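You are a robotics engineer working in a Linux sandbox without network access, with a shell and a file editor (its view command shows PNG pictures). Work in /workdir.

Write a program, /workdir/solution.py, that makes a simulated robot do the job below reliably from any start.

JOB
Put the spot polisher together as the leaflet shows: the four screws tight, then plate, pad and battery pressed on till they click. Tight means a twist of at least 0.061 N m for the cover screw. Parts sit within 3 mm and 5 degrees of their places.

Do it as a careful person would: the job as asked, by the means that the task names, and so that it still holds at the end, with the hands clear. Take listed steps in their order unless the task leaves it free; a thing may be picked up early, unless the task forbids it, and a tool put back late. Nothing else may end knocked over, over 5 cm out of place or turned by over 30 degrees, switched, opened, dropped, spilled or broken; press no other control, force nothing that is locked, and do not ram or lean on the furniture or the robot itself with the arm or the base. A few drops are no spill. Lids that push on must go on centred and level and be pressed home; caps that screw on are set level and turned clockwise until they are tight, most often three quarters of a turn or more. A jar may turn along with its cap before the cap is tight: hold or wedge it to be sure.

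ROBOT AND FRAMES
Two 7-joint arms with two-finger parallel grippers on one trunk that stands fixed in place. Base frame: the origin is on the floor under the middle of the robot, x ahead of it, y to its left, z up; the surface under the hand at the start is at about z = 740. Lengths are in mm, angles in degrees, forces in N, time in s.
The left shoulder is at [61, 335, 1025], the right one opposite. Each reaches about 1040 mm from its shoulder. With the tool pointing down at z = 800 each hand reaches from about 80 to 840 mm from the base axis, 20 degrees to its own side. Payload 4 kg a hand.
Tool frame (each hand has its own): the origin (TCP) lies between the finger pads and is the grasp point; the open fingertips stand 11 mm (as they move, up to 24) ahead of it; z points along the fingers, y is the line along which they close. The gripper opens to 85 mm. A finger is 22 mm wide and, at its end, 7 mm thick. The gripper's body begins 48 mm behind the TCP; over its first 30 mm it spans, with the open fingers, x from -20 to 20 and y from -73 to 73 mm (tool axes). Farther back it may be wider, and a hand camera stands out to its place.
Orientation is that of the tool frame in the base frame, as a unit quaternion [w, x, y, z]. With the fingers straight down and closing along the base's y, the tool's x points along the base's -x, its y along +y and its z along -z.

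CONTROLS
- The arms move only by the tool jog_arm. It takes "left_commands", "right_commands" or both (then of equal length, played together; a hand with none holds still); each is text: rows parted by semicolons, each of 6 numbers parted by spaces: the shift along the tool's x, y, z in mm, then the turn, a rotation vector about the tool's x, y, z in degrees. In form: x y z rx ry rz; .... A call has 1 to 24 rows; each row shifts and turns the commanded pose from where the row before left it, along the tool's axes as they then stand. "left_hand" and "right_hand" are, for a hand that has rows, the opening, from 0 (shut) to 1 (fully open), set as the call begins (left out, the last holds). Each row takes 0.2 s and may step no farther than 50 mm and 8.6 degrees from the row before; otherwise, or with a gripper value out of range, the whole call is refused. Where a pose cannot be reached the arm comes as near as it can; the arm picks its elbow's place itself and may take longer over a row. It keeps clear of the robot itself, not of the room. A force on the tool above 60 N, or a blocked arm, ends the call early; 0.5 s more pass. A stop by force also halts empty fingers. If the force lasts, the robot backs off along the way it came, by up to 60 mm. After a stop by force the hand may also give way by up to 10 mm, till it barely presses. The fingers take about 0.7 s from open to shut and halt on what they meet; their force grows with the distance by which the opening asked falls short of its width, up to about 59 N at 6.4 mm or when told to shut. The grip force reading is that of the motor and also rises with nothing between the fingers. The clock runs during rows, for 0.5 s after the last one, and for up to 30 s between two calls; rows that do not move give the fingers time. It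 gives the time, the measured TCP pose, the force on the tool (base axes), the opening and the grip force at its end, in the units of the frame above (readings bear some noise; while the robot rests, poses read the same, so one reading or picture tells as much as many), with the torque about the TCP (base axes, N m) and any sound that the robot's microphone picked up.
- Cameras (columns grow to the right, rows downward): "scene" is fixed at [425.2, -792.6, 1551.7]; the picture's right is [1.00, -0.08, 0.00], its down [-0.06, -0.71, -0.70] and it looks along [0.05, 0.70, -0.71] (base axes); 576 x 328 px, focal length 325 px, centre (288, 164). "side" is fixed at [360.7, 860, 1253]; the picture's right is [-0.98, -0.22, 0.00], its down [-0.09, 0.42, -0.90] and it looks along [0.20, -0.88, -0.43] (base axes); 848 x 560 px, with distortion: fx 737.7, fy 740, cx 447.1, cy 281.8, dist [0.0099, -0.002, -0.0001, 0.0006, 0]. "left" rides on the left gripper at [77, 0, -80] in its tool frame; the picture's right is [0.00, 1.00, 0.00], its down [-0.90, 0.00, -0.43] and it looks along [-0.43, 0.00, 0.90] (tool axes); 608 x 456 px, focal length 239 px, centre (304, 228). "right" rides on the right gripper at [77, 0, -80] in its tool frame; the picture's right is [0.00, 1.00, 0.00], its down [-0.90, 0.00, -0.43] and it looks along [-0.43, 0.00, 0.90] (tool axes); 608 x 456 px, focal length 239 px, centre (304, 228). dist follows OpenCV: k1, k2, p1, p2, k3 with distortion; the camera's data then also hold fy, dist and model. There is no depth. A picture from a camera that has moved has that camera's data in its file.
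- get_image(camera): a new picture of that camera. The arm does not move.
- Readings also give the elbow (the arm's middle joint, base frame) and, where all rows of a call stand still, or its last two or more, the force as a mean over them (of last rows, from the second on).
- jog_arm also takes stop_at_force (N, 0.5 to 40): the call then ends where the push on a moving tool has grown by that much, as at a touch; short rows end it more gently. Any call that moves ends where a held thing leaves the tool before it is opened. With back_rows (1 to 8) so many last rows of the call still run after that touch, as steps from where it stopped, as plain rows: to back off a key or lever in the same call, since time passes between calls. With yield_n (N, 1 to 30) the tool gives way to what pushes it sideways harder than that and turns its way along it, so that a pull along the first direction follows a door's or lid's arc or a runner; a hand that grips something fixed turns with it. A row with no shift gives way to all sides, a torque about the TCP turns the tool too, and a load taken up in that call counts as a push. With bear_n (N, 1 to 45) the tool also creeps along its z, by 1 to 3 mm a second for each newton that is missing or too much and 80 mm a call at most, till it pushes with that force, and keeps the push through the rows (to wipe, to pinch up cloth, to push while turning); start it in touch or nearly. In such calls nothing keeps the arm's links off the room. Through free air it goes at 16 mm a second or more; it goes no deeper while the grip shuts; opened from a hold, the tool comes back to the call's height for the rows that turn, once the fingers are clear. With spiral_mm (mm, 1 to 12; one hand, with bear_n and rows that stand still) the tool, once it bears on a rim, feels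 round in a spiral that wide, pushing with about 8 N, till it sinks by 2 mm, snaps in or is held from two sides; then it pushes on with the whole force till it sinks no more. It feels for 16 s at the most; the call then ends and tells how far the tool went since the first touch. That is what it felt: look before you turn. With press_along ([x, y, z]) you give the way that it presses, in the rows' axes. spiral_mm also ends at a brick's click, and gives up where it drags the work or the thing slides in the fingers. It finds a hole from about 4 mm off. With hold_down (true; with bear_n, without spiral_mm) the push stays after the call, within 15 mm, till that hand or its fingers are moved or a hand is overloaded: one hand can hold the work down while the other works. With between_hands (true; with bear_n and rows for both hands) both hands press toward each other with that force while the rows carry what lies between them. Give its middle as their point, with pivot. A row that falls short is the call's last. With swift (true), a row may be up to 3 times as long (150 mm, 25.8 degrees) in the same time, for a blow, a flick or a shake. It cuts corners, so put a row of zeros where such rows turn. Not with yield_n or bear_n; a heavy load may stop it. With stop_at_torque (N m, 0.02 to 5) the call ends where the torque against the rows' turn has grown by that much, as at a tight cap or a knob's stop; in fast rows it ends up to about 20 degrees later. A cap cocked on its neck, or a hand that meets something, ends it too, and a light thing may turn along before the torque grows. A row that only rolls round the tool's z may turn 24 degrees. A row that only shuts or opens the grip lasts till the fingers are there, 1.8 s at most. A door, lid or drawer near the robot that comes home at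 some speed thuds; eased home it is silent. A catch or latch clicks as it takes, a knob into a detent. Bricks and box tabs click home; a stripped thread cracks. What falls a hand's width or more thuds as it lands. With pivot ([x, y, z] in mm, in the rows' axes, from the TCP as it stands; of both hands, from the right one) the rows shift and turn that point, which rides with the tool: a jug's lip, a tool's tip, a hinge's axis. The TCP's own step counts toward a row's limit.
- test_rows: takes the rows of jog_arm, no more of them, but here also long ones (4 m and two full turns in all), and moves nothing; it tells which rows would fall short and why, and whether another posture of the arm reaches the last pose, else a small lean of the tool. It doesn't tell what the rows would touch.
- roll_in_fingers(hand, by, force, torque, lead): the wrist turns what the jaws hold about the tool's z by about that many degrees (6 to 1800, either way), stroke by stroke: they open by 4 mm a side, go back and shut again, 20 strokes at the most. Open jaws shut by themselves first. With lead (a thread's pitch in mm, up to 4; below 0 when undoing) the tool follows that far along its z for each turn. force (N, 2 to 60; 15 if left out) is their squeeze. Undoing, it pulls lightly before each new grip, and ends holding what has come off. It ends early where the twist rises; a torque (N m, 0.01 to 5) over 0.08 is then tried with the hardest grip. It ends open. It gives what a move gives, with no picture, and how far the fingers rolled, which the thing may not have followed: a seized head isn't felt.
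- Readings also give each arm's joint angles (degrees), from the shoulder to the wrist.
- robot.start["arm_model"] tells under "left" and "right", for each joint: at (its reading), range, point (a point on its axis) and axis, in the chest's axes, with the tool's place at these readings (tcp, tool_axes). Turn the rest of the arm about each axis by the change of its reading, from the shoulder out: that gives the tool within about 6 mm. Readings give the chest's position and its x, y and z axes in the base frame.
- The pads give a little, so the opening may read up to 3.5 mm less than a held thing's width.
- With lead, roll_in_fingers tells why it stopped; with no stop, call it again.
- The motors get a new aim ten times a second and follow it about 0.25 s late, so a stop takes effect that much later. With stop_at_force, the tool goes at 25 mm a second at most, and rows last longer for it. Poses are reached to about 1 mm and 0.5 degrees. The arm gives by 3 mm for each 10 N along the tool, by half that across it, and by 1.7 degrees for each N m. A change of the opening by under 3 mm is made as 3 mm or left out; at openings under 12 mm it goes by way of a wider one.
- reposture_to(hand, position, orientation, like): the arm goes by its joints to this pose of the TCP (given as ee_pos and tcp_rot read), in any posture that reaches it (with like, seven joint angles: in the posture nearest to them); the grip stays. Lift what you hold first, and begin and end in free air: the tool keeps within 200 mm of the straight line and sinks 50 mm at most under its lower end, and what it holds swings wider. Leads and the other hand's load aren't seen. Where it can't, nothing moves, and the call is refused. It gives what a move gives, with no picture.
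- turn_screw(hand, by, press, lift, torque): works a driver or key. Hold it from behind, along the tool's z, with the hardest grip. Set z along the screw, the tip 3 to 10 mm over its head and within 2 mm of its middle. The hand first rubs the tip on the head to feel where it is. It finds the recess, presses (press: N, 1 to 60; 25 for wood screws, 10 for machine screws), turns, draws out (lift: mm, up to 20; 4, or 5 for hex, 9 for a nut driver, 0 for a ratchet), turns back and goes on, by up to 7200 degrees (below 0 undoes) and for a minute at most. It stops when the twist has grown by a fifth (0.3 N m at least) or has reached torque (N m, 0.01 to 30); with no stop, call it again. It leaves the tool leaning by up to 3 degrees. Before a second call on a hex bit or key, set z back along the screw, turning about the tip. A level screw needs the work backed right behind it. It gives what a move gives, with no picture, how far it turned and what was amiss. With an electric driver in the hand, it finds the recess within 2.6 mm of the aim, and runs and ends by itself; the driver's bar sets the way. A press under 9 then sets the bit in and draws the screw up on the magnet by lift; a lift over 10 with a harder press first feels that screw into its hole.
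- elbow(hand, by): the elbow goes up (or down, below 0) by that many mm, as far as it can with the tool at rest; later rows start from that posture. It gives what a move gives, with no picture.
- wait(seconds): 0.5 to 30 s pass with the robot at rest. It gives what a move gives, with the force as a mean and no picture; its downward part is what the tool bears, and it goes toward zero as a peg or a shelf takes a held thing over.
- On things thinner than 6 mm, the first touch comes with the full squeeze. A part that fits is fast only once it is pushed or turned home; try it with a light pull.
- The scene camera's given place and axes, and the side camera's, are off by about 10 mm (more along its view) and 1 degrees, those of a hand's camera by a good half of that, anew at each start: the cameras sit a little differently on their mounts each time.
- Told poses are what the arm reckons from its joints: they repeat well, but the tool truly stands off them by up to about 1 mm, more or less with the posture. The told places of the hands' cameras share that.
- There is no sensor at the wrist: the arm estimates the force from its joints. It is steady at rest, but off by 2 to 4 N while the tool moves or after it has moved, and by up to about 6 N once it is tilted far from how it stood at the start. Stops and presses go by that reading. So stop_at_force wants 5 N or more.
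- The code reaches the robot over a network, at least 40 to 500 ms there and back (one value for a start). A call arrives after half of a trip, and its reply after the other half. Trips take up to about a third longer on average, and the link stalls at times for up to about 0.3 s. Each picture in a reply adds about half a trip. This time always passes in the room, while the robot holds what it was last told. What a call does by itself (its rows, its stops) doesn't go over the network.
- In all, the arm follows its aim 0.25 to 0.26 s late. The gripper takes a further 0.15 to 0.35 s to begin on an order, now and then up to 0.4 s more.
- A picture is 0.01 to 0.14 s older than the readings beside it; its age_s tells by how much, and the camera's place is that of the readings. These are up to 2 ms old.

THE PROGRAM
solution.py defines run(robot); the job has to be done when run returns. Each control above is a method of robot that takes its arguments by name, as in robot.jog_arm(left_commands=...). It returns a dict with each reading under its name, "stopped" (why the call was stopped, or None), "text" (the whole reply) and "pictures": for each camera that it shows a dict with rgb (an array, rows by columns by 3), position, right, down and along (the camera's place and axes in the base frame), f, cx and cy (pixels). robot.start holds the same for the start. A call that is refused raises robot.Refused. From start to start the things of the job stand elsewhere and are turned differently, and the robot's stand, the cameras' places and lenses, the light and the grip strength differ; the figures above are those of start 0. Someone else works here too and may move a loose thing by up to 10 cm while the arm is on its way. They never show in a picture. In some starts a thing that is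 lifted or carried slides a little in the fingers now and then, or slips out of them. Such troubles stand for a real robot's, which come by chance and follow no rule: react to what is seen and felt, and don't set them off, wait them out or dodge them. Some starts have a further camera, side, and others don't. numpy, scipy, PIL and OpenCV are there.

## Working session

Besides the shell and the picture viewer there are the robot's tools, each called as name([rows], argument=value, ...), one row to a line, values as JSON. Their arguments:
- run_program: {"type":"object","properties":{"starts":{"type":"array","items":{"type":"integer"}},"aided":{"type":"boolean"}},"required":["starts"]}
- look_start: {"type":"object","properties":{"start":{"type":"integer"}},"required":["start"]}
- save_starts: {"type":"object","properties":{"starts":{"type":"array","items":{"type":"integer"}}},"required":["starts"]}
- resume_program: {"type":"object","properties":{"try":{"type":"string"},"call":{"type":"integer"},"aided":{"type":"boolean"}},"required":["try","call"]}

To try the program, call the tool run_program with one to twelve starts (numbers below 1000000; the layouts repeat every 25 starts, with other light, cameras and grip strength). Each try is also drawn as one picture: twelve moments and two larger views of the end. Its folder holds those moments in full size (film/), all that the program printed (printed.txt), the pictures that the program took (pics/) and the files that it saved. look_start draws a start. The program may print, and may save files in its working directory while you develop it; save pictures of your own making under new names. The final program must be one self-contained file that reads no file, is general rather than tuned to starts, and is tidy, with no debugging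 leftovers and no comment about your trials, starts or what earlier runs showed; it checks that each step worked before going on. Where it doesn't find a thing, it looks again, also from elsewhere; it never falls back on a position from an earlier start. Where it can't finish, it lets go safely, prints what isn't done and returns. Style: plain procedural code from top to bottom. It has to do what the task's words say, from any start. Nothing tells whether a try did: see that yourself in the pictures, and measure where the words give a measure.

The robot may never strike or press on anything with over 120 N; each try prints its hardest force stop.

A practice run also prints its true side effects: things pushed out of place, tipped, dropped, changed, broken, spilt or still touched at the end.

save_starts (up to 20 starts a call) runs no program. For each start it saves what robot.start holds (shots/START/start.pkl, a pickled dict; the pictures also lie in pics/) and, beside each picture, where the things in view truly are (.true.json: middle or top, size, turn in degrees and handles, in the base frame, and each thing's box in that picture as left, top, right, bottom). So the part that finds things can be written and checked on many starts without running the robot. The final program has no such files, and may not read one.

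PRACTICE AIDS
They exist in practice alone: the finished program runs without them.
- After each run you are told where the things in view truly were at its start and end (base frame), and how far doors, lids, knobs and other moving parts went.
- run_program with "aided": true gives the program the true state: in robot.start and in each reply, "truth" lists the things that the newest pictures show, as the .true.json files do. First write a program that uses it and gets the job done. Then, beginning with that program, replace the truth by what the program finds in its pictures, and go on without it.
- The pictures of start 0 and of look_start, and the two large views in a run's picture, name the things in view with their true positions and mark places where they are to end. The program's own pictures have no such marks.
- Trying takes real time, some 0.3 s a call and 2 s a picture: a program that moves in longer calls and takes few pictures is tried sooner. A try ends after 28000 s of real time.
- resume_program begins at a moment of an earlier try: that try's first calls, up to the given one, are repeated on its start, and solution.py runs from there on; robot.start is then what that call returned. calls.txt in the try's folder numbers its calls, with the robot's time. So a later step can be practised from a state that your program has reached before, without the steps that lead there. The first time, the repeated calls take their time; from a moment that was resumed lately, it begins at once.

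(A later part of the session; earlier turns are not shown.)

```bash
cd /workdir; cat src/30_sight.py; cat dev/raw.py; cat tmp/v.py
```

```text
# ---------------------------------------------------------------- pictures

def paint_table():
    """For each paint and each colour of a balanced picture: how well they agree, from 0 to 1."""
    r, g, b = np.log((np.indices((64, 64, 64)).reshape(3, -1) + 0.5) / 40 + 0.04)
    table = []
    for name, (red, blue, bright, spread) in PAINTS.items():
        tint = np.array([red, blue])
        seen = np.c_[r - g, b - g]
        share = np.clip(seen @ tint / (tint @ tint + 1e-6), *((0.35, 3) if name in ("red", "blue") else (0.6, 1.6)))
        slack = 0.022 + 0.11 * share * norm(tint) + 0.01 / np.exp(g)
        misfit = (norm(seen - share[:, None] * tint) / slack) ** 2 + (((r + g + b) / 3 - bright) / spread) ** 4
        table.append(np.exp(-0.5 * misfit))
    return np.array(table, np.float32)


AGREEMENT = paint_table()
MOUNT = shift(77, 0, -80) @ turn(y=-25.5) @ turn(z=90)


def told_pose(picture):
    T = shift(*picture["position"])
    T[:3, :3] = Rotation.from_matrix(np.array([picture[k] for k in ("right", "down", "along")]).T).as_matrix()
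    return T


def faintest(grain, brightness):
    """The weakest step in a picture that counts as an edge."""
    return 1.5 * grain + np.minimum(brightness / 8, 14)


def develop(hand, picture, tool, width):
    """A view: the picture, its balanced colours, and the distance to its edges for each of eight directions."""
    light = cv2.GaussianBlur(np.asarray(picture["rgb"], np.float32) ** 2, (0, 0), 0.7)
    samples = light[:340:4, ::4].reshape(-1, 3)
    light *= 160 ** 2 / np.median(samples[samples[:, 1] > np.percentile(samples[:, 1], 35)], axis=0)
    image = np.sqrt(light)
    code = np.clip(image / 4, 0, 63).astype(np.int32) @ np.array([4096, 64, 1], np.int32)
    dx, dy = cv2.Sobel(image, -1, 1, 0), cv2.Sobel(image, -1, 0, 1)
    grain = float(np.median(np.hypot(dx, dy).max(axis=2)))
    gain = 30 / faintest(grain, cv2.blur(image.mean(axis=2), (3, 3)))[..., None]
    lines = cv2.Canny(np.int16(dx * gain), np.int16(dy * gain), 30, 54, L2gradient=True) > 0
    doubled = cv2.GaussianBlur(np.dstack([(dx * dx - dy * dy).sum(axis=2), 2 * (dx * dy).sum(axis=2)]), (0, 0), 0.7)
    normal = np.degrees(np.arctan2(doubled[..., 1], doubled[..., 0])) / 2
    gaps = np.array([cv2.distanceTransform(np.uint8(~(lines & (np.abs(wrap(normal - 22.5 * k, 180)) < 24))), cv2.DIST_L2, 5)
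                     for k in range(8)])
    return dict(hand=hand, width=width, pose=tool @ MOUNT, tool=tool, gripper=dict(shape=gripper(round(width)), pose=tool),
                f=picture["f"], centre=np.array([picture["cx"], picture["cy"]]) - 0.5, imprints={},
                light=light, code=code, gaps=np.uint8(np.minimum(gaps * 8, 255)), grain=grain)


def camera(view):
    return view["pose"] @ S["lens"][view["hand"]]["pose"]


def pixels(view, local):
    return view["centre"] + view["f"] * local[..., :2] / np.maximum(local[..., 2:], 5.0)


def project(view, points):
    return pixels(view, carry(inv(camera(view)), points))


def in_frame(view, uv, margin=3):
    return ((uv > margin) & (uv < np.array(view["code"].shape[::-1]) - 1 - margin)).all(axis=-1)


def imprint(view, thing):
    """A thing's depth and its edges in a view, at half the picture's size."""
    key = id(thing["shape"]), thing["pose"].tobytes(), camera(view).tobytes()
    if key not in view["imprints"]:
        shape, T = thing["shape"], inv(camera(view)) @ thing["pose"]
        view["imprints"][key] = []
        busy = np.array([prism["rough"] or "printed" in shape for prism in shape["prisms"]])[shape["owners"]]
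        for points in shape["skin"], np.r_[shape["skin"][busy], edges(shape, inv(T)[:3, 3])[:, :3]]:
            local = carry(T, points)
            uv = pixels(view, local)
            shown = in_frame(view, uv, 0) & (local[:, 2] > 30)
            view["imprints"][key].append((tuple(np.int16(uv[shown, ::-1] / 2 + 0.25).T), np.float32(local[shown, 2])))
    return view["imprints"][key]


def backdrop(view, things):
    """Notes in the view how deep the known things lie at each pixel, and which edges they account for."""
    rows, columns = view["code"].shape
    depth, fresh = np.full((rows // 2, columns // 2), 1e4, np.float32), np.ones((rows // 2, columns // 2), np.float32)
    for thing in things:
        np.minimum.at(depth, *imprint(view, thing)[0])
    depth = cv2.erode(depth, np.ones((3, 3)))
    farthest = cv2.dilate(depth, np.ones((3, 3)))
    for thing in things:
        at, depths = imprint(view, thing)[1]
        fresh[tuple(index[depths < farthest[at] + 7] for index in at)] = 0.3
    view["depth"], view["fresh"] = (cv2.resize(image, (columns, rows), interpolation=cv2.INTER_NEAREST)
                                    for image in (depth, cv2.erode(fresh, np.ones((3, 3)))))
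    shape = view["gripper"]["shape"]
    local = carry(inv(camera(view)) @ view["tool"], shape["skin"])
    for k in range(len(shape["prisms"])):
        own = local[(shape["owners"] == k) & (local[:, 2] > 35)]
        if len(own) > 2:
            hull = cv2.convexHull(np.int32(np.round(pixels(view, own))))
            cv2.fillConvexPoly(view["depth"], hull, 0.0)
            cv2.polylines(view["depth"], [hull], True, 0.0, 7)


# ---------------------------------------------------------------- fitting shapes to edges

def seen_edges(view, thing, others):
    """The edge points and tangents of a thing, in its own frame, that the view can show."""
    eye = camera(view)[:3, 3]
    found = edges(thing["shape"], carry(inv(thing["pose"]), eye))
    found = found[in_frame(view, project(view, carry(thing["pose"], found[:, :3])))]
    found = found[::len(found) // 700 + 1]
    if len(found):
        found = found[~hidden(carry(thing["pose"], found[:, :3]), eye, [thing, view["gripper"], *others])]
    return found


def trace(view, thing, found, reach):
    """For each edge point: how far off the picture's edge lies, how clear it is, and how a shift moves the point."""
    eye = camera(view)
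    local = carry(inv(eye) @ thing["pose"], found[:, :3])
    uv = pixels(view, local)
    along = unit(pixels(view, carry(inv(eye) @ thing["pose"], found[:, :3] + 0.1 * found[:, 3:])) - uv)
    across = np.c_[-along[:, 1], along[:, 0]]
    steps = np.arange(-reach - 1.0, reach + 1.01, 0.25)
    spots = np.float32(uv[:, None] + steps[:, None] * across[:, None])
    profile = sum(cv2.remap(view["light"], spots + np.float32(k * along[:, None]), None, cv2.INTER_LINEAR,
                            borderMode=cv2.BORDER_REPLICATE) for k in (-0.8, 0, 0.8)) / 3
    slope, contrast = (norm(p[:, 4:] - p[:, :-4]) / np.sqrt(3) for p in (profile, np.sqrt(profile)))
    steps = steps[2:-2]
    peaks = np.pad((slope[:, 1:-1] >= slope[:, :-2]) & (slope[:, 1:-1] >= slope[:, 2:]), ((0, 0), (1, 1)))
    clear = peaks * contrast / (contrast + faintest(view["grain"], np.sqrt(profile[:, 2:-2]).mean(axis=2)) / 4)
    best = np.argmax(clear * np.exp(-0.5 * (steps / reach) ** 2), axis=1)
    weights = (slope / 1000) ** 4 * np.exp(-0.5 * ((steps - steps[best][:, None]) / 0.6) ** 2)
    offsets = weights @ steps / (weights.sum(axis=1) + 1e-20)
    pull = np.c_[across, -(across * local[:, :2]).sum(axis=1) / local[:, 2]] * view["f"] / local[:, 2:]
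    return offsets, clear[np.arange(len(best)), best], pull @ eye[:3, :3].T


def clarity(views, thing, others):
    """How strong, on the whole, the pictures' edges are along those of a thing."""
    total, count = 0.0, 1e-6
    for view in views:
        found = seen_edges(view, thing, others)
        if len(found) > 5:
            off, clear, _ = trace(view, thing, found, 1.5)
            weight = max(norm(camera(view)[:3, 3] - middle(thing)), 120) ** -2
            total, count = total + weight * (clear / (1 + (off / 1.2) ** 4)).sum(), count + weight * len(found)
    return total / count


def middle(thing):
    return carry(thing["pose"], thing["shape"]["middle"])


def pivot(frame):
    """The axes in which a frame's spread is given: a held thing's grip, else base axes for things."""
    if "grip" in frame:
        return frame["grip"]
    return shift(*middle(frame)) if "shape" in frame else frame["pose"]


def adjust(sights, loose, others=(), reaches=(5, 3, 3, 2, 1.5, 1.5)):
    """Moves the loose frames, each within its spread, till the things lie on the edges in their views.

    sights holds (view, thing) pairs; loose holds (frame, spread) pairs, a frame being a thing, a view or a lens.
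    """
    slots = {id(frame): slice(6 * k, 6 * k + 6) for k, (frame, _) in enumerate(loose)}
    spreads = np.concatenate([spread for _, spread in loose]) + 1e-4
    moved = np.zeros(len(spreads))
    for stage, reach in enumerate(reaches):
        if stage % 3 == 0:
            traced = [(view, thing, seen_edges(view, thing, [t for t in others if t is not thing])) for view, thing in sights]
        rows, offsets, weights = [], [], []
        for view, thing, found in traced:
            if len(found) < 6:
                continue
            off, clear, pull = trace(view, thing, found, reach)
            points, row = carry(thing["pose"], found[:, :3]), np.zeros((len(found), len(spreads)))
            for frame, T, sign in (thing, pivot(thing), 1), (S["lens"][view["hand"]], camera(view), -1), (view, pivot(view), -1):
                if id(frame) in slots:
                    lever = np.radians(np.cross(points - T[:3, 3], pull))
                    row[:, slots[id(frame)]] = sign * np.c_[pull @ T[:3, :3], lever @ T[:3, :3]]
            rows.append(row)
            offsets.append(off)
            weights.append(clear ** 2 * min(1.0, 100 / len(found)))
        if not rows:
            return
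        rows, offsets, weights = np.vstack(rows), np.concatenate(offsets), np.concatenate(weights)
        step = np.zeros(len(spreads))
        for _ in range(4):
            trust = weights / (1 + ((offsets - rows @ step) / (0.35 * reach)) ** 2) * min(1.0, 2 / reach) ** 2
            step = np.linalg.solve((rows.T * trust) @ rows + np.diag(spreads ** -2),
                                   (rows.T * trust) @ offsets - moved / spreads ** 2)
        moved += step
        for frame, _ in loose:
            frame["pose"] = pivot(frame) @ nudge(step[slots[id(frame)]]) @ inv(pivot(frame)) @ frame["pose"]


# ---------------------------------------------------------------- searching for shapes

HEIGHTS = np.linspace(0.994, -0.994, 170)
DIRECTIONS = np.c_[np.cos(2.39996 * np.arange(170)), np.sin(2.39996 * np.arange(170)), HEIGHTS / np.sqrt(1 - HEIGHTS ** 2)]
DIRECTIONS = np.float32(unit(DIRECTIONS))
MARKS = 36
FLOOR = np.array([200.0, -700.0])


def some(rows, count, weights=None):
    return rows[S["rng"].choice(len(rows), count, len(rows) < count or weights is not None,
                                None if weights is None else weights / weights.sum())]


def evenly(rows, weights):
    return rows[np.searchsorted(np.cumsum(weights), (np.arange(MARKS) + 0.5) / MARKS * weights.sum())]


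def sketch(shape, direction):
    """As seen from a direction: some edge points, their neighbours along the edge, some skin points and their paints."""
    eye, thing = shape["middle"] + direction * (200 + shape["size"].max()), [dict(shape=shape, pose=np.eye(4))]
    lines = some(edges(shape, eye), 8 * MARKS)
    lines = lines[~hidden(lines[:, :3], eye, thing)]
    flat, ways = np.cross(lines[:, :3], direction), unit(np.cross(lines[:, 3:], direction))
    near, parallel = norm(flat[:, None] - flat) < 1 + shape["size"].max() / 40, (ways @ ways.T) ** 8
    lines = evenly(lines, 1 / (near.sum(axis=1) * np.sqrt(parallel.sum(axis=1) + 1)))
    spots = some(np.arange(len(shape["skin"])), 8 * MARKS)
    facing = np.maximum(solid_gap(shape["prisms"], shape["skin"][spots] + 0.5 * direction), 0)
    spots = evenly(spots, facing ** 2 * ~hidden(shape["skin"][spots], eye, thing) + 1e-9)
    return np.r_[lines[:, :3], shape["skin"][spots], lines[:, :3] + 0.5 * lines[:, 3:]], shape["paints"][spots]


def glance(views, shape, poses, slack):
    """How well each pose of a shape agrees with the views in edges and in colour; slack is in mm."""
    if "sketches" not in shape:
        shape["sketches"] = np.full((len(DIRECTIONS), 3 * MARKS, 3), np.nan, np.float32), np.zeros((len(DIRECTIONS), MARKS), int)
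    points, paints = shape["sketches"]
    sums, counts, cover = np.zeros((len(poses), 2)), np.zeros((len(poses), 2)), np.zeros(len(poses))
    for view in views:
        T = np.float32(inv(camera(view)) @ poses)
        middle = T[:, :3, :3] @ np.float32(shape["middle"]) + T[:, :3, 3]
        shown = np.flatnonzero(in_frame(view, pixels(view, middle), -shape["size"].max() / 2) & (middle[:, 2] > 30))
        T, scale = T[shown], view["f"] / middle[shown, 2:]
        picks = np.argmax(-(middle[shown, None] @ T[:, :3, :3])[:, 0] @ DIRECTIONS.T, axis=1)
        for k in np.unique(picks[np.isnan(points[picks, 0, 0])]):
            points[k], paints[k] = sketch(shape, DIRECTIONS[k])
        local = points[picks] @ T[:, :3, :3].transpose(0, 2, 1) + T[:, None, :3, 3]
        uv = pixels(view, local)
        along, uv = uv[:, 2 * MARKS:] - uv[:, :MARKS], uv[:, :2 * MARKS]
        inside = in_frame(view, uv)
        at = np.where(inside, np.int32(uv[..., 1] + 0.5) * view["code"].shape[1] + np.int32(uv[..., 0] + 0.5), 0)
        seen = inside & (view["depth"].ravel()[at] > local[:, :2 * MARKS, 2] - 9)
        cover[shown] += seen[:, :MARKS].mean(axis=1) * inside.mean(axis=1) ** 2 + shape.get("printed", 0)
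        seen = seen * np.minimum(scale, 2) / MARKS
        slant = np.int32(np.arctan2(along[..., 1], along[..., 0]) * (8 / np.pi) + 12.5) % 8
        misses = view["gaps"].reshape(8, -1)[slant, at[:, :MARKS]] / (8.8 + 8 * slack * scale)
        if shape.get("printed"):
            colours = view["gaps"].reshape(8, -1)[:, at[:, MARKS:]].min(axis=0) < 50
        else:
            colours = AGREEMENT[paints[picks], view["code"].ravel()[at[:, MARKS:]]]
            seen[:, MARKS:] *= np.where(paints[picks] > 1, 6, 1)
        marks = np.c_[view["fresh"].ravel()[at[:, :MARKS]] / (1 + misses ** 4), colours]
        sums[shown] += (marks * seen).reshape(-1, 2, MARKS).sum(axis=2)
        counts[shown] += seen.reshape(-1, 2, MARKS).sum(axis=2)
    lines, colours = (sums / (counts + 0.1)).T
    return lines * (0.25 + 0.75 * np.minimum(colours / 0.55, 1)) * np.minimum(cover / min(0.4 * len(views), 1.2), 1)


def merit(views, shape, pose):
    """The agreement of one pose, marked down where poses beside it agree as well."""
    bearings = heading(pose[:3, 2]) + np.arange(0, 360, 45)
    aside = [shift(*0.45 * shape["size"].max() * turn(z=angle)[:3, 0]) @ pose for angle in bearings]
    own, *others = glance(views, shape, np.array([pose, *aside]), 0.7)
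    return min(own, 2.5 * (own - max(others)))


def cells(points):
    return tuple(np.moveaxis(np.int32(np.clip((points[..., :2] - FLOOR) / 2, 0, (499, 699))), -1, 0))


def relief(things):
    """The height of the table and the things on it, in cells of 2 mm."""
    ground = np.full((500, 700), S["table"], np.float32)
    for thing in things:
        points = carry(thing["pose"], thing["shape"]["skin"])
        np.maximum.at(ground, cells(points), np.float32(points[:, 2]))
    return cv2.morphologyEx(ground, cv2.MORPH_CLOSE, np.ones((3, 3)))


def rest(shape, poses, ground):
    """Lets each pose down, or raises it, till the shape rests on the ground."""
    if "feet" not in shape:
        shape["feet"] = np.unique(shape["skin"][np.argmax(shape["skin"] @ DIRECTIONS.T, axis=0)], axis=0)
    feet = shape["feet"] @ poses[:, :3, :3].transpose(0, 2, 1) + poses[:, None, :3, 3]
    poses[:, 2, 3] += (ground[cells(feet)] - feet[..., 2]).max(axis=1)
    return poses


def guesses(views, shape, count, tumbled, region):
    """Poses that put a point of the shape on a pixel of its colour, with the middle inside the region."""
    found = []
    for cue in shape["cues"]:
        paint, rays = list(PAINTS).index(cue), [np.zeros((0, 7))]
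        for view in views:
            weights = AGREEMENT[paint, view["code"]] ** 2 * (view["depth"] > 0) * np.where(view["depth"] < 1e4, 0.3, 1)
            weights *= view["fresh"] ** 3
            if not any(PAINTS[cue][:2]) or cue == "paper":
                weights *= view["gaps"].min(axis=0) < 14
            v, u = np.nonzero(weights > 0.02)
            T = camera(view)
            ways = lift((np.c_[u, v] - view["centre"]) / view["f"], 1) @ T[:3, :3].T
            depth = np.minimum(view["depth"][v, u], (T[2, 3] - S["table"]) / np.maximum(-ways[:, 2], 0.05))
            spots = T[:3, 3] + ways * depth[:, None]
            inside = (np.abs(spots[:, :2] - region[0]) < region[1] + shape["size"].max()).all(axis=1)
            rays.append(np.c_[spots, ways / np.minimum(ways[:, 2:], -0.05), weights[v, u]][inside])
        rays = np.vstack(rays)
        if len(rays):
            rays = some(rays, count // len(shape["cues"]), rays[:, 6])
            attitudes = Rotation.random(len(rays), S["rng"]) if tumbled else Rotation.from_euler(
                "yz", np.c_[S["rng"].choice(shape["lies"], len(rays)), S["rng"].uniform(0, 360, len(rays))], degrees=True)
            poses = np.tile(np.eye(4), (len(rays), 1, 1))
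            poses[:, :3, :3] = attitudes.as_matrix()
            anchors = attitudes.apply(some(shape["skin"][shape["paints"] == paint], len(rays)))
            above = rest(shape, poses, np.zeros((500, 700)))[:, 2, 3] + anchors[:, 2]
            poses[:, :3, 3] = rays[:, :3] + rays[:, 3:6] * above[:, None] - anchors
            middles = poses[:, :2, :3] @ shape["middle"] + poses[:, :2, 3]
            found.append(poses[(np.abs(middles - region[0]) < region[1]).all(axis=1)])
    return np.vstack(found) if found else np.zeros((0, 4, 4))


def shake(shape, poses, reach, tumbled):
    """The poses, each moved about by some reach."""
    sizes = reach * S["rng"].uniform(0.2, 1, (len(poses), 1))
    spins = S["rng"].normal(size=(len(poses), 3)) * sizes / (0.35 * shape["size"].max()) * (tumbled, tumbled, 1)
    out = poses.copy()
    out[:, :3, :3] = Rotation.from_rotvec(spins).as_matrix() @ poses[:, :3, :3]
    out[:, :3, 3] += (poses - out)[:, :3, :3] @ shape["middle"] + S["rng"].normal(size=(len(poses), 3)) * sizes
    return out


def search(views, shape, others, tumbled, region):
    """The few poses of a shape, resting on the table or on the other things, that agree best with the views."""
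    ground = cv2.erode(relief(others), np.ones((3, 3)))
    for view in views:
        backdrop(view, others)
    poses = guesses(views, shape, 12000 if tumbled else 3000, tumbled, region)
    if not len(poses):
        return []
    first = 2 + shape["size"].max() / 22
    for slack, keep in np.geomspace((first, 200 if tumbled else 70), (0.8, 14), 12 if tumbled else 7):
        poses = rest(shape, poses, ground)
        poses = poses[np.argsort(-glance(views, shape, poses, slack))]
        places = (poses[:, :2, :3] @ shape["middle"] + poses[:, :2, 3]) / (3 * first)
        kinds = np.c_[places, 1.5 * poses[:, :3, 2], poses[:, :2, 0] * (shape["turns"] < 5)]
        best = poses[np.sort(np.unique(np.round(kinds), axis=0, return_index=True)[1])[:int(keep)]]
        poses = np.vstack([best, shake(shape, np.repeat(best, 12, axis=0), slack, tumbled),
                           shake(shape, np.repeat(best[:8], 25, axis=0), slack, tumbled)])
    return sorted(best, key=lambda pose: -merit(views, shape, pose))[:3]
# offline views of a run without logs
exec(open('/workdir/dev/off.py').read())
import json
def pics(run):
    fs=[f for f in glob.glob(f'/workdir/runs/{run}/pics/*.json') if f.endswith(('left.json','right.json'))]
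    return sorted(fs,key=lambda f:int(os.path.basename(f).split('_')[0]))
def num(f): return int(os.path.basename(f).split('_')[0])
def raw(f,width=85,fix=True):
    p=json.load(open(f)); p['rgb']=np.array(Image.open(f[:-4]+'png').convert('RGB')); hand='left' if 'left' in f[-10:] else 'right'
    v=develop(hand,p,told_pose(p)@inv(MOUNT),width); v['rgb']=p['rgb']; v['n']=num(f)
    if fix and S['things']:
        adjust([(v,S['things'][n]) for n in FIXTURES[:3]],[(v,[0.8,0.8,0.6,0,0,0])],all_but(),(4,2,1.5,1.5))
    return v
def setup(run):
    reset(); c=f'/workdir/tmp/cal_{run}.pkl'
    if not os.path.exists(c):
        V=[raw(f) for f in pics(run)[:14]]; calibrate(V); take_stock(V,EASIEST_FIRST,WORK_AREA,FAIR)
        pickle.dump((S['lens'],S['table'],{k:t['pose'] for k,t in S['things'].items()},{k:t['merit'] for k,t in S['things'].items()}),open(c,'wb'))
    S['lens'],S['table'],P,M=pickle.load(open(c,'rb')); S['things']={k:dict(shape=shape_of(k),pose=p,merit=M[k]) for k,p in P.items()}
exec(open('dev/raw.py').read())
run='047_start9908'; setup(run)
F={num(f):f for f in pics(run)}
for k in ('screw 1','screw 2','screw 3'): S['things'].pop(k)
name='screw 3'; shape=shape_of(name); others=all_but(name)
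ims=[]
for N in [266,269,273],[276,278,280,282,284,286,290,292,294,296,298,300],[312,315,318]:
    V=[raw(F[n]) for n in N]
    for v in V: backdrop(v,others)
    P=laid(shape,np.array([turn(z=a)@turn(y=84) for a in (-100,-90,-80,-70)]),np.array([528.5,-267]))
    xs=[settle(V,dict(shape=shape,pose=p),others) for p in P]; x=max(xs,key=lambda x:x['merit'])
    print(N[0],'true: merit %.2f'%x['merit'],mid(x),'hd %.0f'%heading(x['pose'][:3,2]),'tilt %.0f'%tilt(x),'glance %.2f merit %.2f clarity %.2f'%(glance(V,shape,x['pose'][None],0.7)[0],merit(V,shape,x['pose']),clarity(V,x,others)),'xmax %.1f'%carry(x['pose'],shape['skin'])[:,0].max(),
       'lift %.1f'%(rest(shape,x['pose'][None].copy(),cv2.erode(relief(others),np.ones((3,3))))[0]-x['pose'])[2,3])
    for reg in (np.array([528,-267.]),np.full(2,25.)),(np.array([528,-267.]),np.full(2,200.)),WORK_AREA:
        for t in False,True:
            y=find(name,V,reg,t); print('   ',reg[1],t,y and ('%.2f'%y['merit'],mid(y)))
    if len(N)==3: ims+=[crop(v,mid(x),30,5,[x,S['things']['key stand']],[*others,x]) for v in V]
sheet(ims,3)
```

```bash
cd /workdir; cat src/50_plan.py
```

```text
# ---------------------------------------------------------------- choosing a grasp

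BACK_OFF = 35.0
STEEPEST = 61.0
SPINS = {spin: turn(z=spin) for spin in range(-360, 360, 15)}


def seats(name):
    """The free places where a part comes to rest on the polisher, before it is pressed home or screwed in."""
    shape = shape_of(name)
    twins = [middle(thing)[:2] for thing in all_but(name) if thing["shape"] is shape]
    poses = [S["things"]["body"]["pose"] @ shift(*place, shape.get("click", 0)) @ shape["seat"]
             for place in shape.get("places", [(0, 0)])]
    return [P for P in poses if all(norm(twin - P[:2, 3]) > 3 for twin in twins)]


def holds(shape):
    """The ways to hold a shape, apart from the side they come from: each with its tool pose in the shape's frame."""
    if "holds" not in shape:
        shape["holds"] = []
        for line in shape["grips"]:
            width = shape.get("soft", line["width"])
            points, tip = gripper(round(line["width"] + 3))["skin"] + (0, 0, 1), tip_reach(width)
            points = points[points[:, 2] > -60]
            for height, pitch, side, depth in itertools.product(line["heights"], range(-180, 180, 10), (0, -5, 5, -8.5, 8.5),
                                                                (1, 2, 3, 4.5, 6.5, 9, 14)):
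                T = shift(0, line["offset"], height) @ DOWN @ turn(y=pitch) @ shift(side, 0, depth - tip)
                stretch = carry(inv(T), np.linspace(line["low"], line["high"], 60)[:, None] * UP)
                touch = np.mean((np.abs(stretch[:, 0]) < 10.2) & (stretch[:, 2] < tip - 1.2) & (stretch[:, 2] > tip - 36))
                touch *= line["high"] - line["low"]
                if touch > 2.2 and gap(dict(shape=shape, pose=inv(SPINS[line["spins"][0]] @ T)), points, 1).min() > 0.7:
                    lever = norm(carry(inv(T), shape["middle"])[[0, 2]] - (0, tip - 8))
                    cost = 9 / min(touch, 14) + abs(side) / 15 + min(abs(pitch), 90) / 60 + lever / 60 + (line["width"] < 6)
                    cost += max(0, 3 - depth) * (line["width"] < 9)
                    shape["holds"].append(dict(pose=T, cost=cost, spins=line["spins"], span=line["width"], width=width))
    return shape["holds"]


def clamps(thing, widest):
    """Rough holds across a thing from any side; they serve only to bring it into the open."""
    skin, found = carry(thing["pose"], thing["shape"]["skin"]), []
    for yaw, lean, side in itertools.product(range(0, 360, 15), (0, 20, 40), (0, -4, 4, -7, 7)):
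        T = tool_pose(middle(thing), yaw, lean) @ shift(x=side)
        local = carry(inv(T), skin)
        local = local[np.abs(local[:, 0]) < 11]
        span = np.ptp(local[:, 1])
        if thing["shape"].get("soft", 0) < 0.85 * span and span < min(widest, 74):
            ends = [local[np.abs(local[:, 1] - end) < 0.4].mean(axis=0) for end in (local[:, 1].min(), local[:, 1].max())]
            G = T @ shift(0, local[:, 1].min() + span / 2, 3 + span / 8 - tip_reach(span))
            G[2, 3] += max(0, S["table"] + 1.2 - carry(G, gripper(round(span))["skin"])[:, 2].min())
            if all(z < tip_reach(span) - 0.5 for _, _, z in carry(inv(G) @ T, ends)):
                askew = angle_between(ends[1] - ends[0], np.eye(3)[1])
                found.append(dict(pose=inv(thing["pose"]) @ G, cost=6 + askew / 30 + abs(side) / 7 + lean / 20 + span / 25,
                                  spins=[0], span=span, width=thing["shape"].get("soft", span), rough=True))
    return found


def room_for(name, margin=0.0):
    return all_but(name), roof(all_but(name), 8), margin


def crowding(poses, width, room):
    """The cost of having the gripper at these poses: it grows near things, and is infinite where they collide."""
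    others, ceiling, margin = room
    points = np.vstack([carry(T, gripper(round(width))["skin"]) for T in poses])
    low = points[:, 2].min() - S["table"]
    points, nearest = points[points[:, 2] < ceiling[cells(points)] + 6], 6.0
    for thing in others:
        if len(points) and low > 0.4 and nearest >= 0.6:
            nearest = min(nearest, gap(thing, points, 7).min() - margin)
    return np.inf if low <= 0.4 or nearest < 0.6 else 0.3 / min(low, 3) + 1.5 / nearest - 0.35


def retreat(T):
    """The way by which the open hand comes to a grasp and leaves it."""
    back = T @ shift(z=-BACK_OFF)
    return [T, T @ shift(z=-BACK_OFF / 4), T @ shift(z=-BACK_OFF / 2), back, shift(z=25) @ back, shift(z=60) @ back]


def clearing(T, hold, room, plays):
    """The cost of a grasp at T, coming, lifting and going, and how far to open the fingers for it."""
    widths = [min(85, max(13, hold["span"] + play)) for play in plays]
    if not np.isfinite(crowding([T], widths[-1], room)):
        return np.inf, None
    more, width = min((crowding(retreat(T), w, room) + 4 / (w - hold["span"]), w) for w in widths)
    return more + crowding([shift(z=z) @ T for z in (0, 8, 20, 45)], hold["width"], room), width


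def effort(hand, T):
    lean = angle_between(T[:3, 2], -UP)
    if lean > STEEPEST or not np.isfinite(strain(hand, shift(z=50) @ T)):
        return np.inf
    return strain(hand, T) + (lean / 60) ** 2


def seatings(name, grip_pose):
    """The poses in which a part may be let go on the polisher: on its seat, or so little above that it slides there."""
    turns, drops = min(shape_of(name)["turns"], 12), shape_of(name).get("drops", [0])
    if grip_pose[2, 2] > -np.cos(np.radians(STEEPEST)):
        return []
    return [(0.3 * (drop - drops[0]), P @ shift(z=drop) @ SPINS[360 * k // turns])
            for P in seats(name) for drop in drops for k in range(turns)]


def elbow_room(name, height):
    """For each cell: how far it is from the nearest other thing that reaches above the height."""
    return 2 * cv2.distanceTransform(np.uint8(relief(all_but(name)) < height), cv2.DIST_L2, 5)


def laid(shape, poses, spot):
    """The poses, moved so that the shape rests on the table at the spot."""
    poses[:, :2, 3] = spot - poses[:, :2, :3] @ shape["middle"]
    return rest(shape, poses, np.full((500, 700), S["table"] + 0.5))


def free_spots(name):
    """Clear spots on the table that both hands reach, the roomiest first."""
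    clear, found = elbow_room(name, S["table"] + 2), []
    for y in -140, 0, 140:
        spots = np.array(list(itertools.product(range(440, 531, 10), range(y - 60, y + 61, 10))), float)
        found.append(spots[np.argmax(np.minimum(clear[cells(spots)], 100) - 0.1 * norm(spots - (470, y)))])
    found.sort(key=lambda spot: -clear[cells(spot)])
    return found[:1] + [spot for spot in found[1:] if clear[cells(spot)] > shape_of(name)["size"].max() / 2 + 30]


def outlook(name, spot, ends):
    """For each way in which a part's axis may point at the spot: the cost of taking it from there to its seat."""
    shape = shape_of(name)
    poses = laid(shape, np.array([SPINS[yaw] @ turn(y=shape["lies"][0]) for yaw in range(0, 360, 30)]), spot)
    poses = poses[:12 if shape["lies"][0] else 1]
    return np.resize([min(15, best_grasp(name, spun(shape, P), holds(shape), seatings, ends)["cost"]) for P in poses], 12)


def stagings(name, grip_pose, spots):
    """Poses in which a held part may be set down, costed by how ill it then lies for the next grasp."""
    shape, found = shape_of(name), []
    amiss = {lean: abs(angle_between((tool_pose((0, 0, 0), 0, lean) @ inv(grip_pose))[:3, 2], UP) - shape["lies"][0])
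             for lean in range(-60, 61, 10)}
    for (spot, costs), lean in itertools.product(spots, sorted(amiss, key=amiss.get)[:4]):
        poses = laid(shape, np.array([tool_pose((0, 0, 0), yaw, lean) @ inv(grip_pose) for yaw in range(0, 360, 30)]), spot)
        found += [(amiss[lean] / 10 + costs[round(heading(P[:3, 2]) / 30) % 12] + norm(P[:2, 2]) + P[0, 2], P) for P in poses]
    return found


def cheapest(hand, hold, grip_pose, choices, room):
    """Of some (cost, pose) choices for leaving a part, the best once reach and room are counted in."""
    best = dict(cost=np.inf)
    for cost, P in sorted(((cost + effort(hand, P @ grip_pose), P) for cost, P in choices), key=lambda choice: choice[0]):
        if cost + 0.6 < best["cost"]:
            more, width = clearing(P @ grip_pose, hold, room, (12, 6))
            if cost + more < best["cost"]:
                best = dict(cost=cost + more, goal=P, release=width)
    return best


def spun(shape, pose):
    """The pose, with a round shape turned about its own axis so that its x rises as steeply as it can."""
    return pose @ turn(z=heading(pose[2])) if shape["turns"] > 4 and abs(pose[2, 2]) < 0.99 else pose


def best_grasp(name, pose, choices, goals, ends, shunned=(), margin=0.8):
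    """The cheapest way to take a part by one of the holds and leave it in one of the poses that goals gives.

    ends keeps what was found out about leaving it."""
    room, picks, best = room_for(name), [], dict(cost=np.inf)
    for hold in choices:
        poses = pose @ np.array([SPINS[spin] for spin in hold["spins"]]) @ hold["pose"]
        usable = (poses[:, 2, 2] < -np.cos(np.radians(STEEPEST))) & (np.abs(poses[:, 2, 1]) < 0.66)
        usable &= poses[:, 2, 3] + poses[:, 2, 2] * tip_reach(hold["width"]) - 9.5 * np.abs(poses[:, 2, 0]) > S["table"]
        picks += [(hold["cost"] + 4 * T[2, 1] ** 2, hold, spin, T) for spin, T, ok in zip(hold["spins"], poses, usable) if ok]
    for first, hold, spin, T in sorted(picks, key=lambda pick: pick[0]):
        cleared, grip_pose = None, SPINS[spin] @ hold["pose"]
        for hand in HANDS if first + 1.2 < best["cost"] else ():
            key = hand, id(hold), spin * (shape_of(name)["turns"] < 5)
            cost = first + effort(hand, T) + sum(2 for h, other in shunned if h == hand and apart(other, T)[1] < 25)
            if cost + 0.5 + ends.get(key, dict(cost=0.7))["cost"] >= best["cost"]:
                continue
            more, width = cleared = cleared or clearing(T, hold, (*room[:2], margin), (20, 12, 6))
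            if key not in ends and cost + more + 0.7 < best["cost"]:
                ends[key] = cheapest(hand, hold, grip_pose, goals(name, grip_pose), room)
            if key in ends and cost + more + ends[key]["cost"] < best["cost"]:
                cost += more + ends[key]["cost"]
                best = hold | ends[key] | dict(name=name, hand=hand, hold=grip_pose, opening=width, cost=cost)
    return best


def plan(name, shunned, bold=False, due=True):
    """The best way to take a part to its seat, if it is due there, or else to a clear spot; None if there is none.

    A bold plan lets the fingers graze what is beside the part, and may take a long part by its ends."""
    thing, ends, margin = S["things"][name], {}, -1.0 if bold else 0.8
    shape = thing["shape"]
    thing["pose"] = spun(shape, thing["pose"])
    grasp = dict(best_grasp(name, thing["pose"], holds(shape) if due else [], seatings, ends, shunned, margin), final=True)
    if name in SCREWS and tilt(thing) > 6 and middle(thing)[2] > S["table"] + 30:
        grasp["cost"] += 20  # a screw that was taken from a perch sits askew in the fingers
    if grasp["cost"] > 10:
        spots = [(spot, outlook(name, spot, ends) + 0.3 * k) for k, spot in enumerate(free_spots(name))]
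        choices = holds(shape) + clamps(thing, np.inf if bold else 1.6 * np.median(shape["size"]))
        staged = best_grasp(name, thing["pose"], choices, functools.partial(stagings, spots=spots), {}, shunned, margin)
        if staged["cost"] - 2 < grasp["cost"]:
            grasp = dict(staged, final=False)
    return grasp if np.isfinite(grasp["cost"]) else None


def summit(thing):
    skin = carry(thing["pose"], thing["shape"]["skin"])
    return skin[skin[:, 2] > skin[:, 2].max() - 0.7].mean(axis=0)


def plan_shove(name, drift):
    """A hand, and the poses between which its shut fingers push or drag a hemmed-in part toward more room; or None.

    drift is the way in which it was last shoved."""
    thing, room, choices = S["things"][name], room_for(name, 0.3), []
    skin = carry(thing["pose"], thing["shape"]["skin"])
    floor, peak = skin[:, 2].min(), summit(thing)
    clear, headroom, alone = elbow_room(name, floor + 2.5), elbow_room(name, floor + 60), ([thing], roof([thing], 8))
    for bearing in range(0, 360, 15):
        step, across = SPINS[bearing][:3, :2].T
        spare = np.minimum([clear[cells(skin + length * step)].min() for length in range(0, 160, 12)], 30)
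        free = np.cumprod(spare >= spare[0] - 2)
        gain = (spare[3] + (spare * free).mean()) / 5 + min(headroom[cells(peak + 90 * step)], 90) / 25 + step @ drift
        behind = middle(thing) + (((skin - middle(thing)) @ step).min() - 16) * step
        touches = [((*behind[:2], floor + 1.2 + abs(lean) / 6 + abs(roll) / 8), lean, roll, False)
                   for lean, roll in ((0, 0), (6, 0), (-6, 0), (15, 0), (30, 0), (0, 20), (0, -20))]
        touches += [(peak - 3.5 * UP, lean, 0, True) for lean in (0, -6)]
        for yaw, (place, lean, roll, on_top) in itertools.product((0, 90, 180, 270), touches if free[3] else []):
            T = tool_pose(place, bearing + yaw, lean) @ turn(x=roll) @ shift(z=-tip_reach(0))
            cost, hand = min((effort(hand, T) + effort(hand, shift(*45 * step) @ T), hand) for hand in HANDS)
            cost += 5 * on_top + step[0] / 2 - gain
            sides = np.arange(-12, 13, 1.5) * ((0.7 if yaw % 180 else 0.45) if on_top else 1) if np.isfinite(cost) else []
            choices += [(cost + abs(side) / 6, hand, shift(*side * across) @ T, step, on_top) for side in sides]
    for _, hand, T, step, on_top in sorted(choices, key=lambda choice: choice[0]):
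        poses = [shift(*length * step + rise * UP) @ T for length in (0, 15, 30, 45) for rise in (0, 30)]
        if all(np.isfinite(crowding(part, 0, room)) for part in (poses[:1], poses)):
            meets = np.isinf(crowding(poses[::2], 0, (*alone, -1.5)))
            if meets and (on_top or np.isfinite(crowding(poses[:2], 0, (*alone, 0)))):
                return hand, poses[0], poses[-2]
    return None
```

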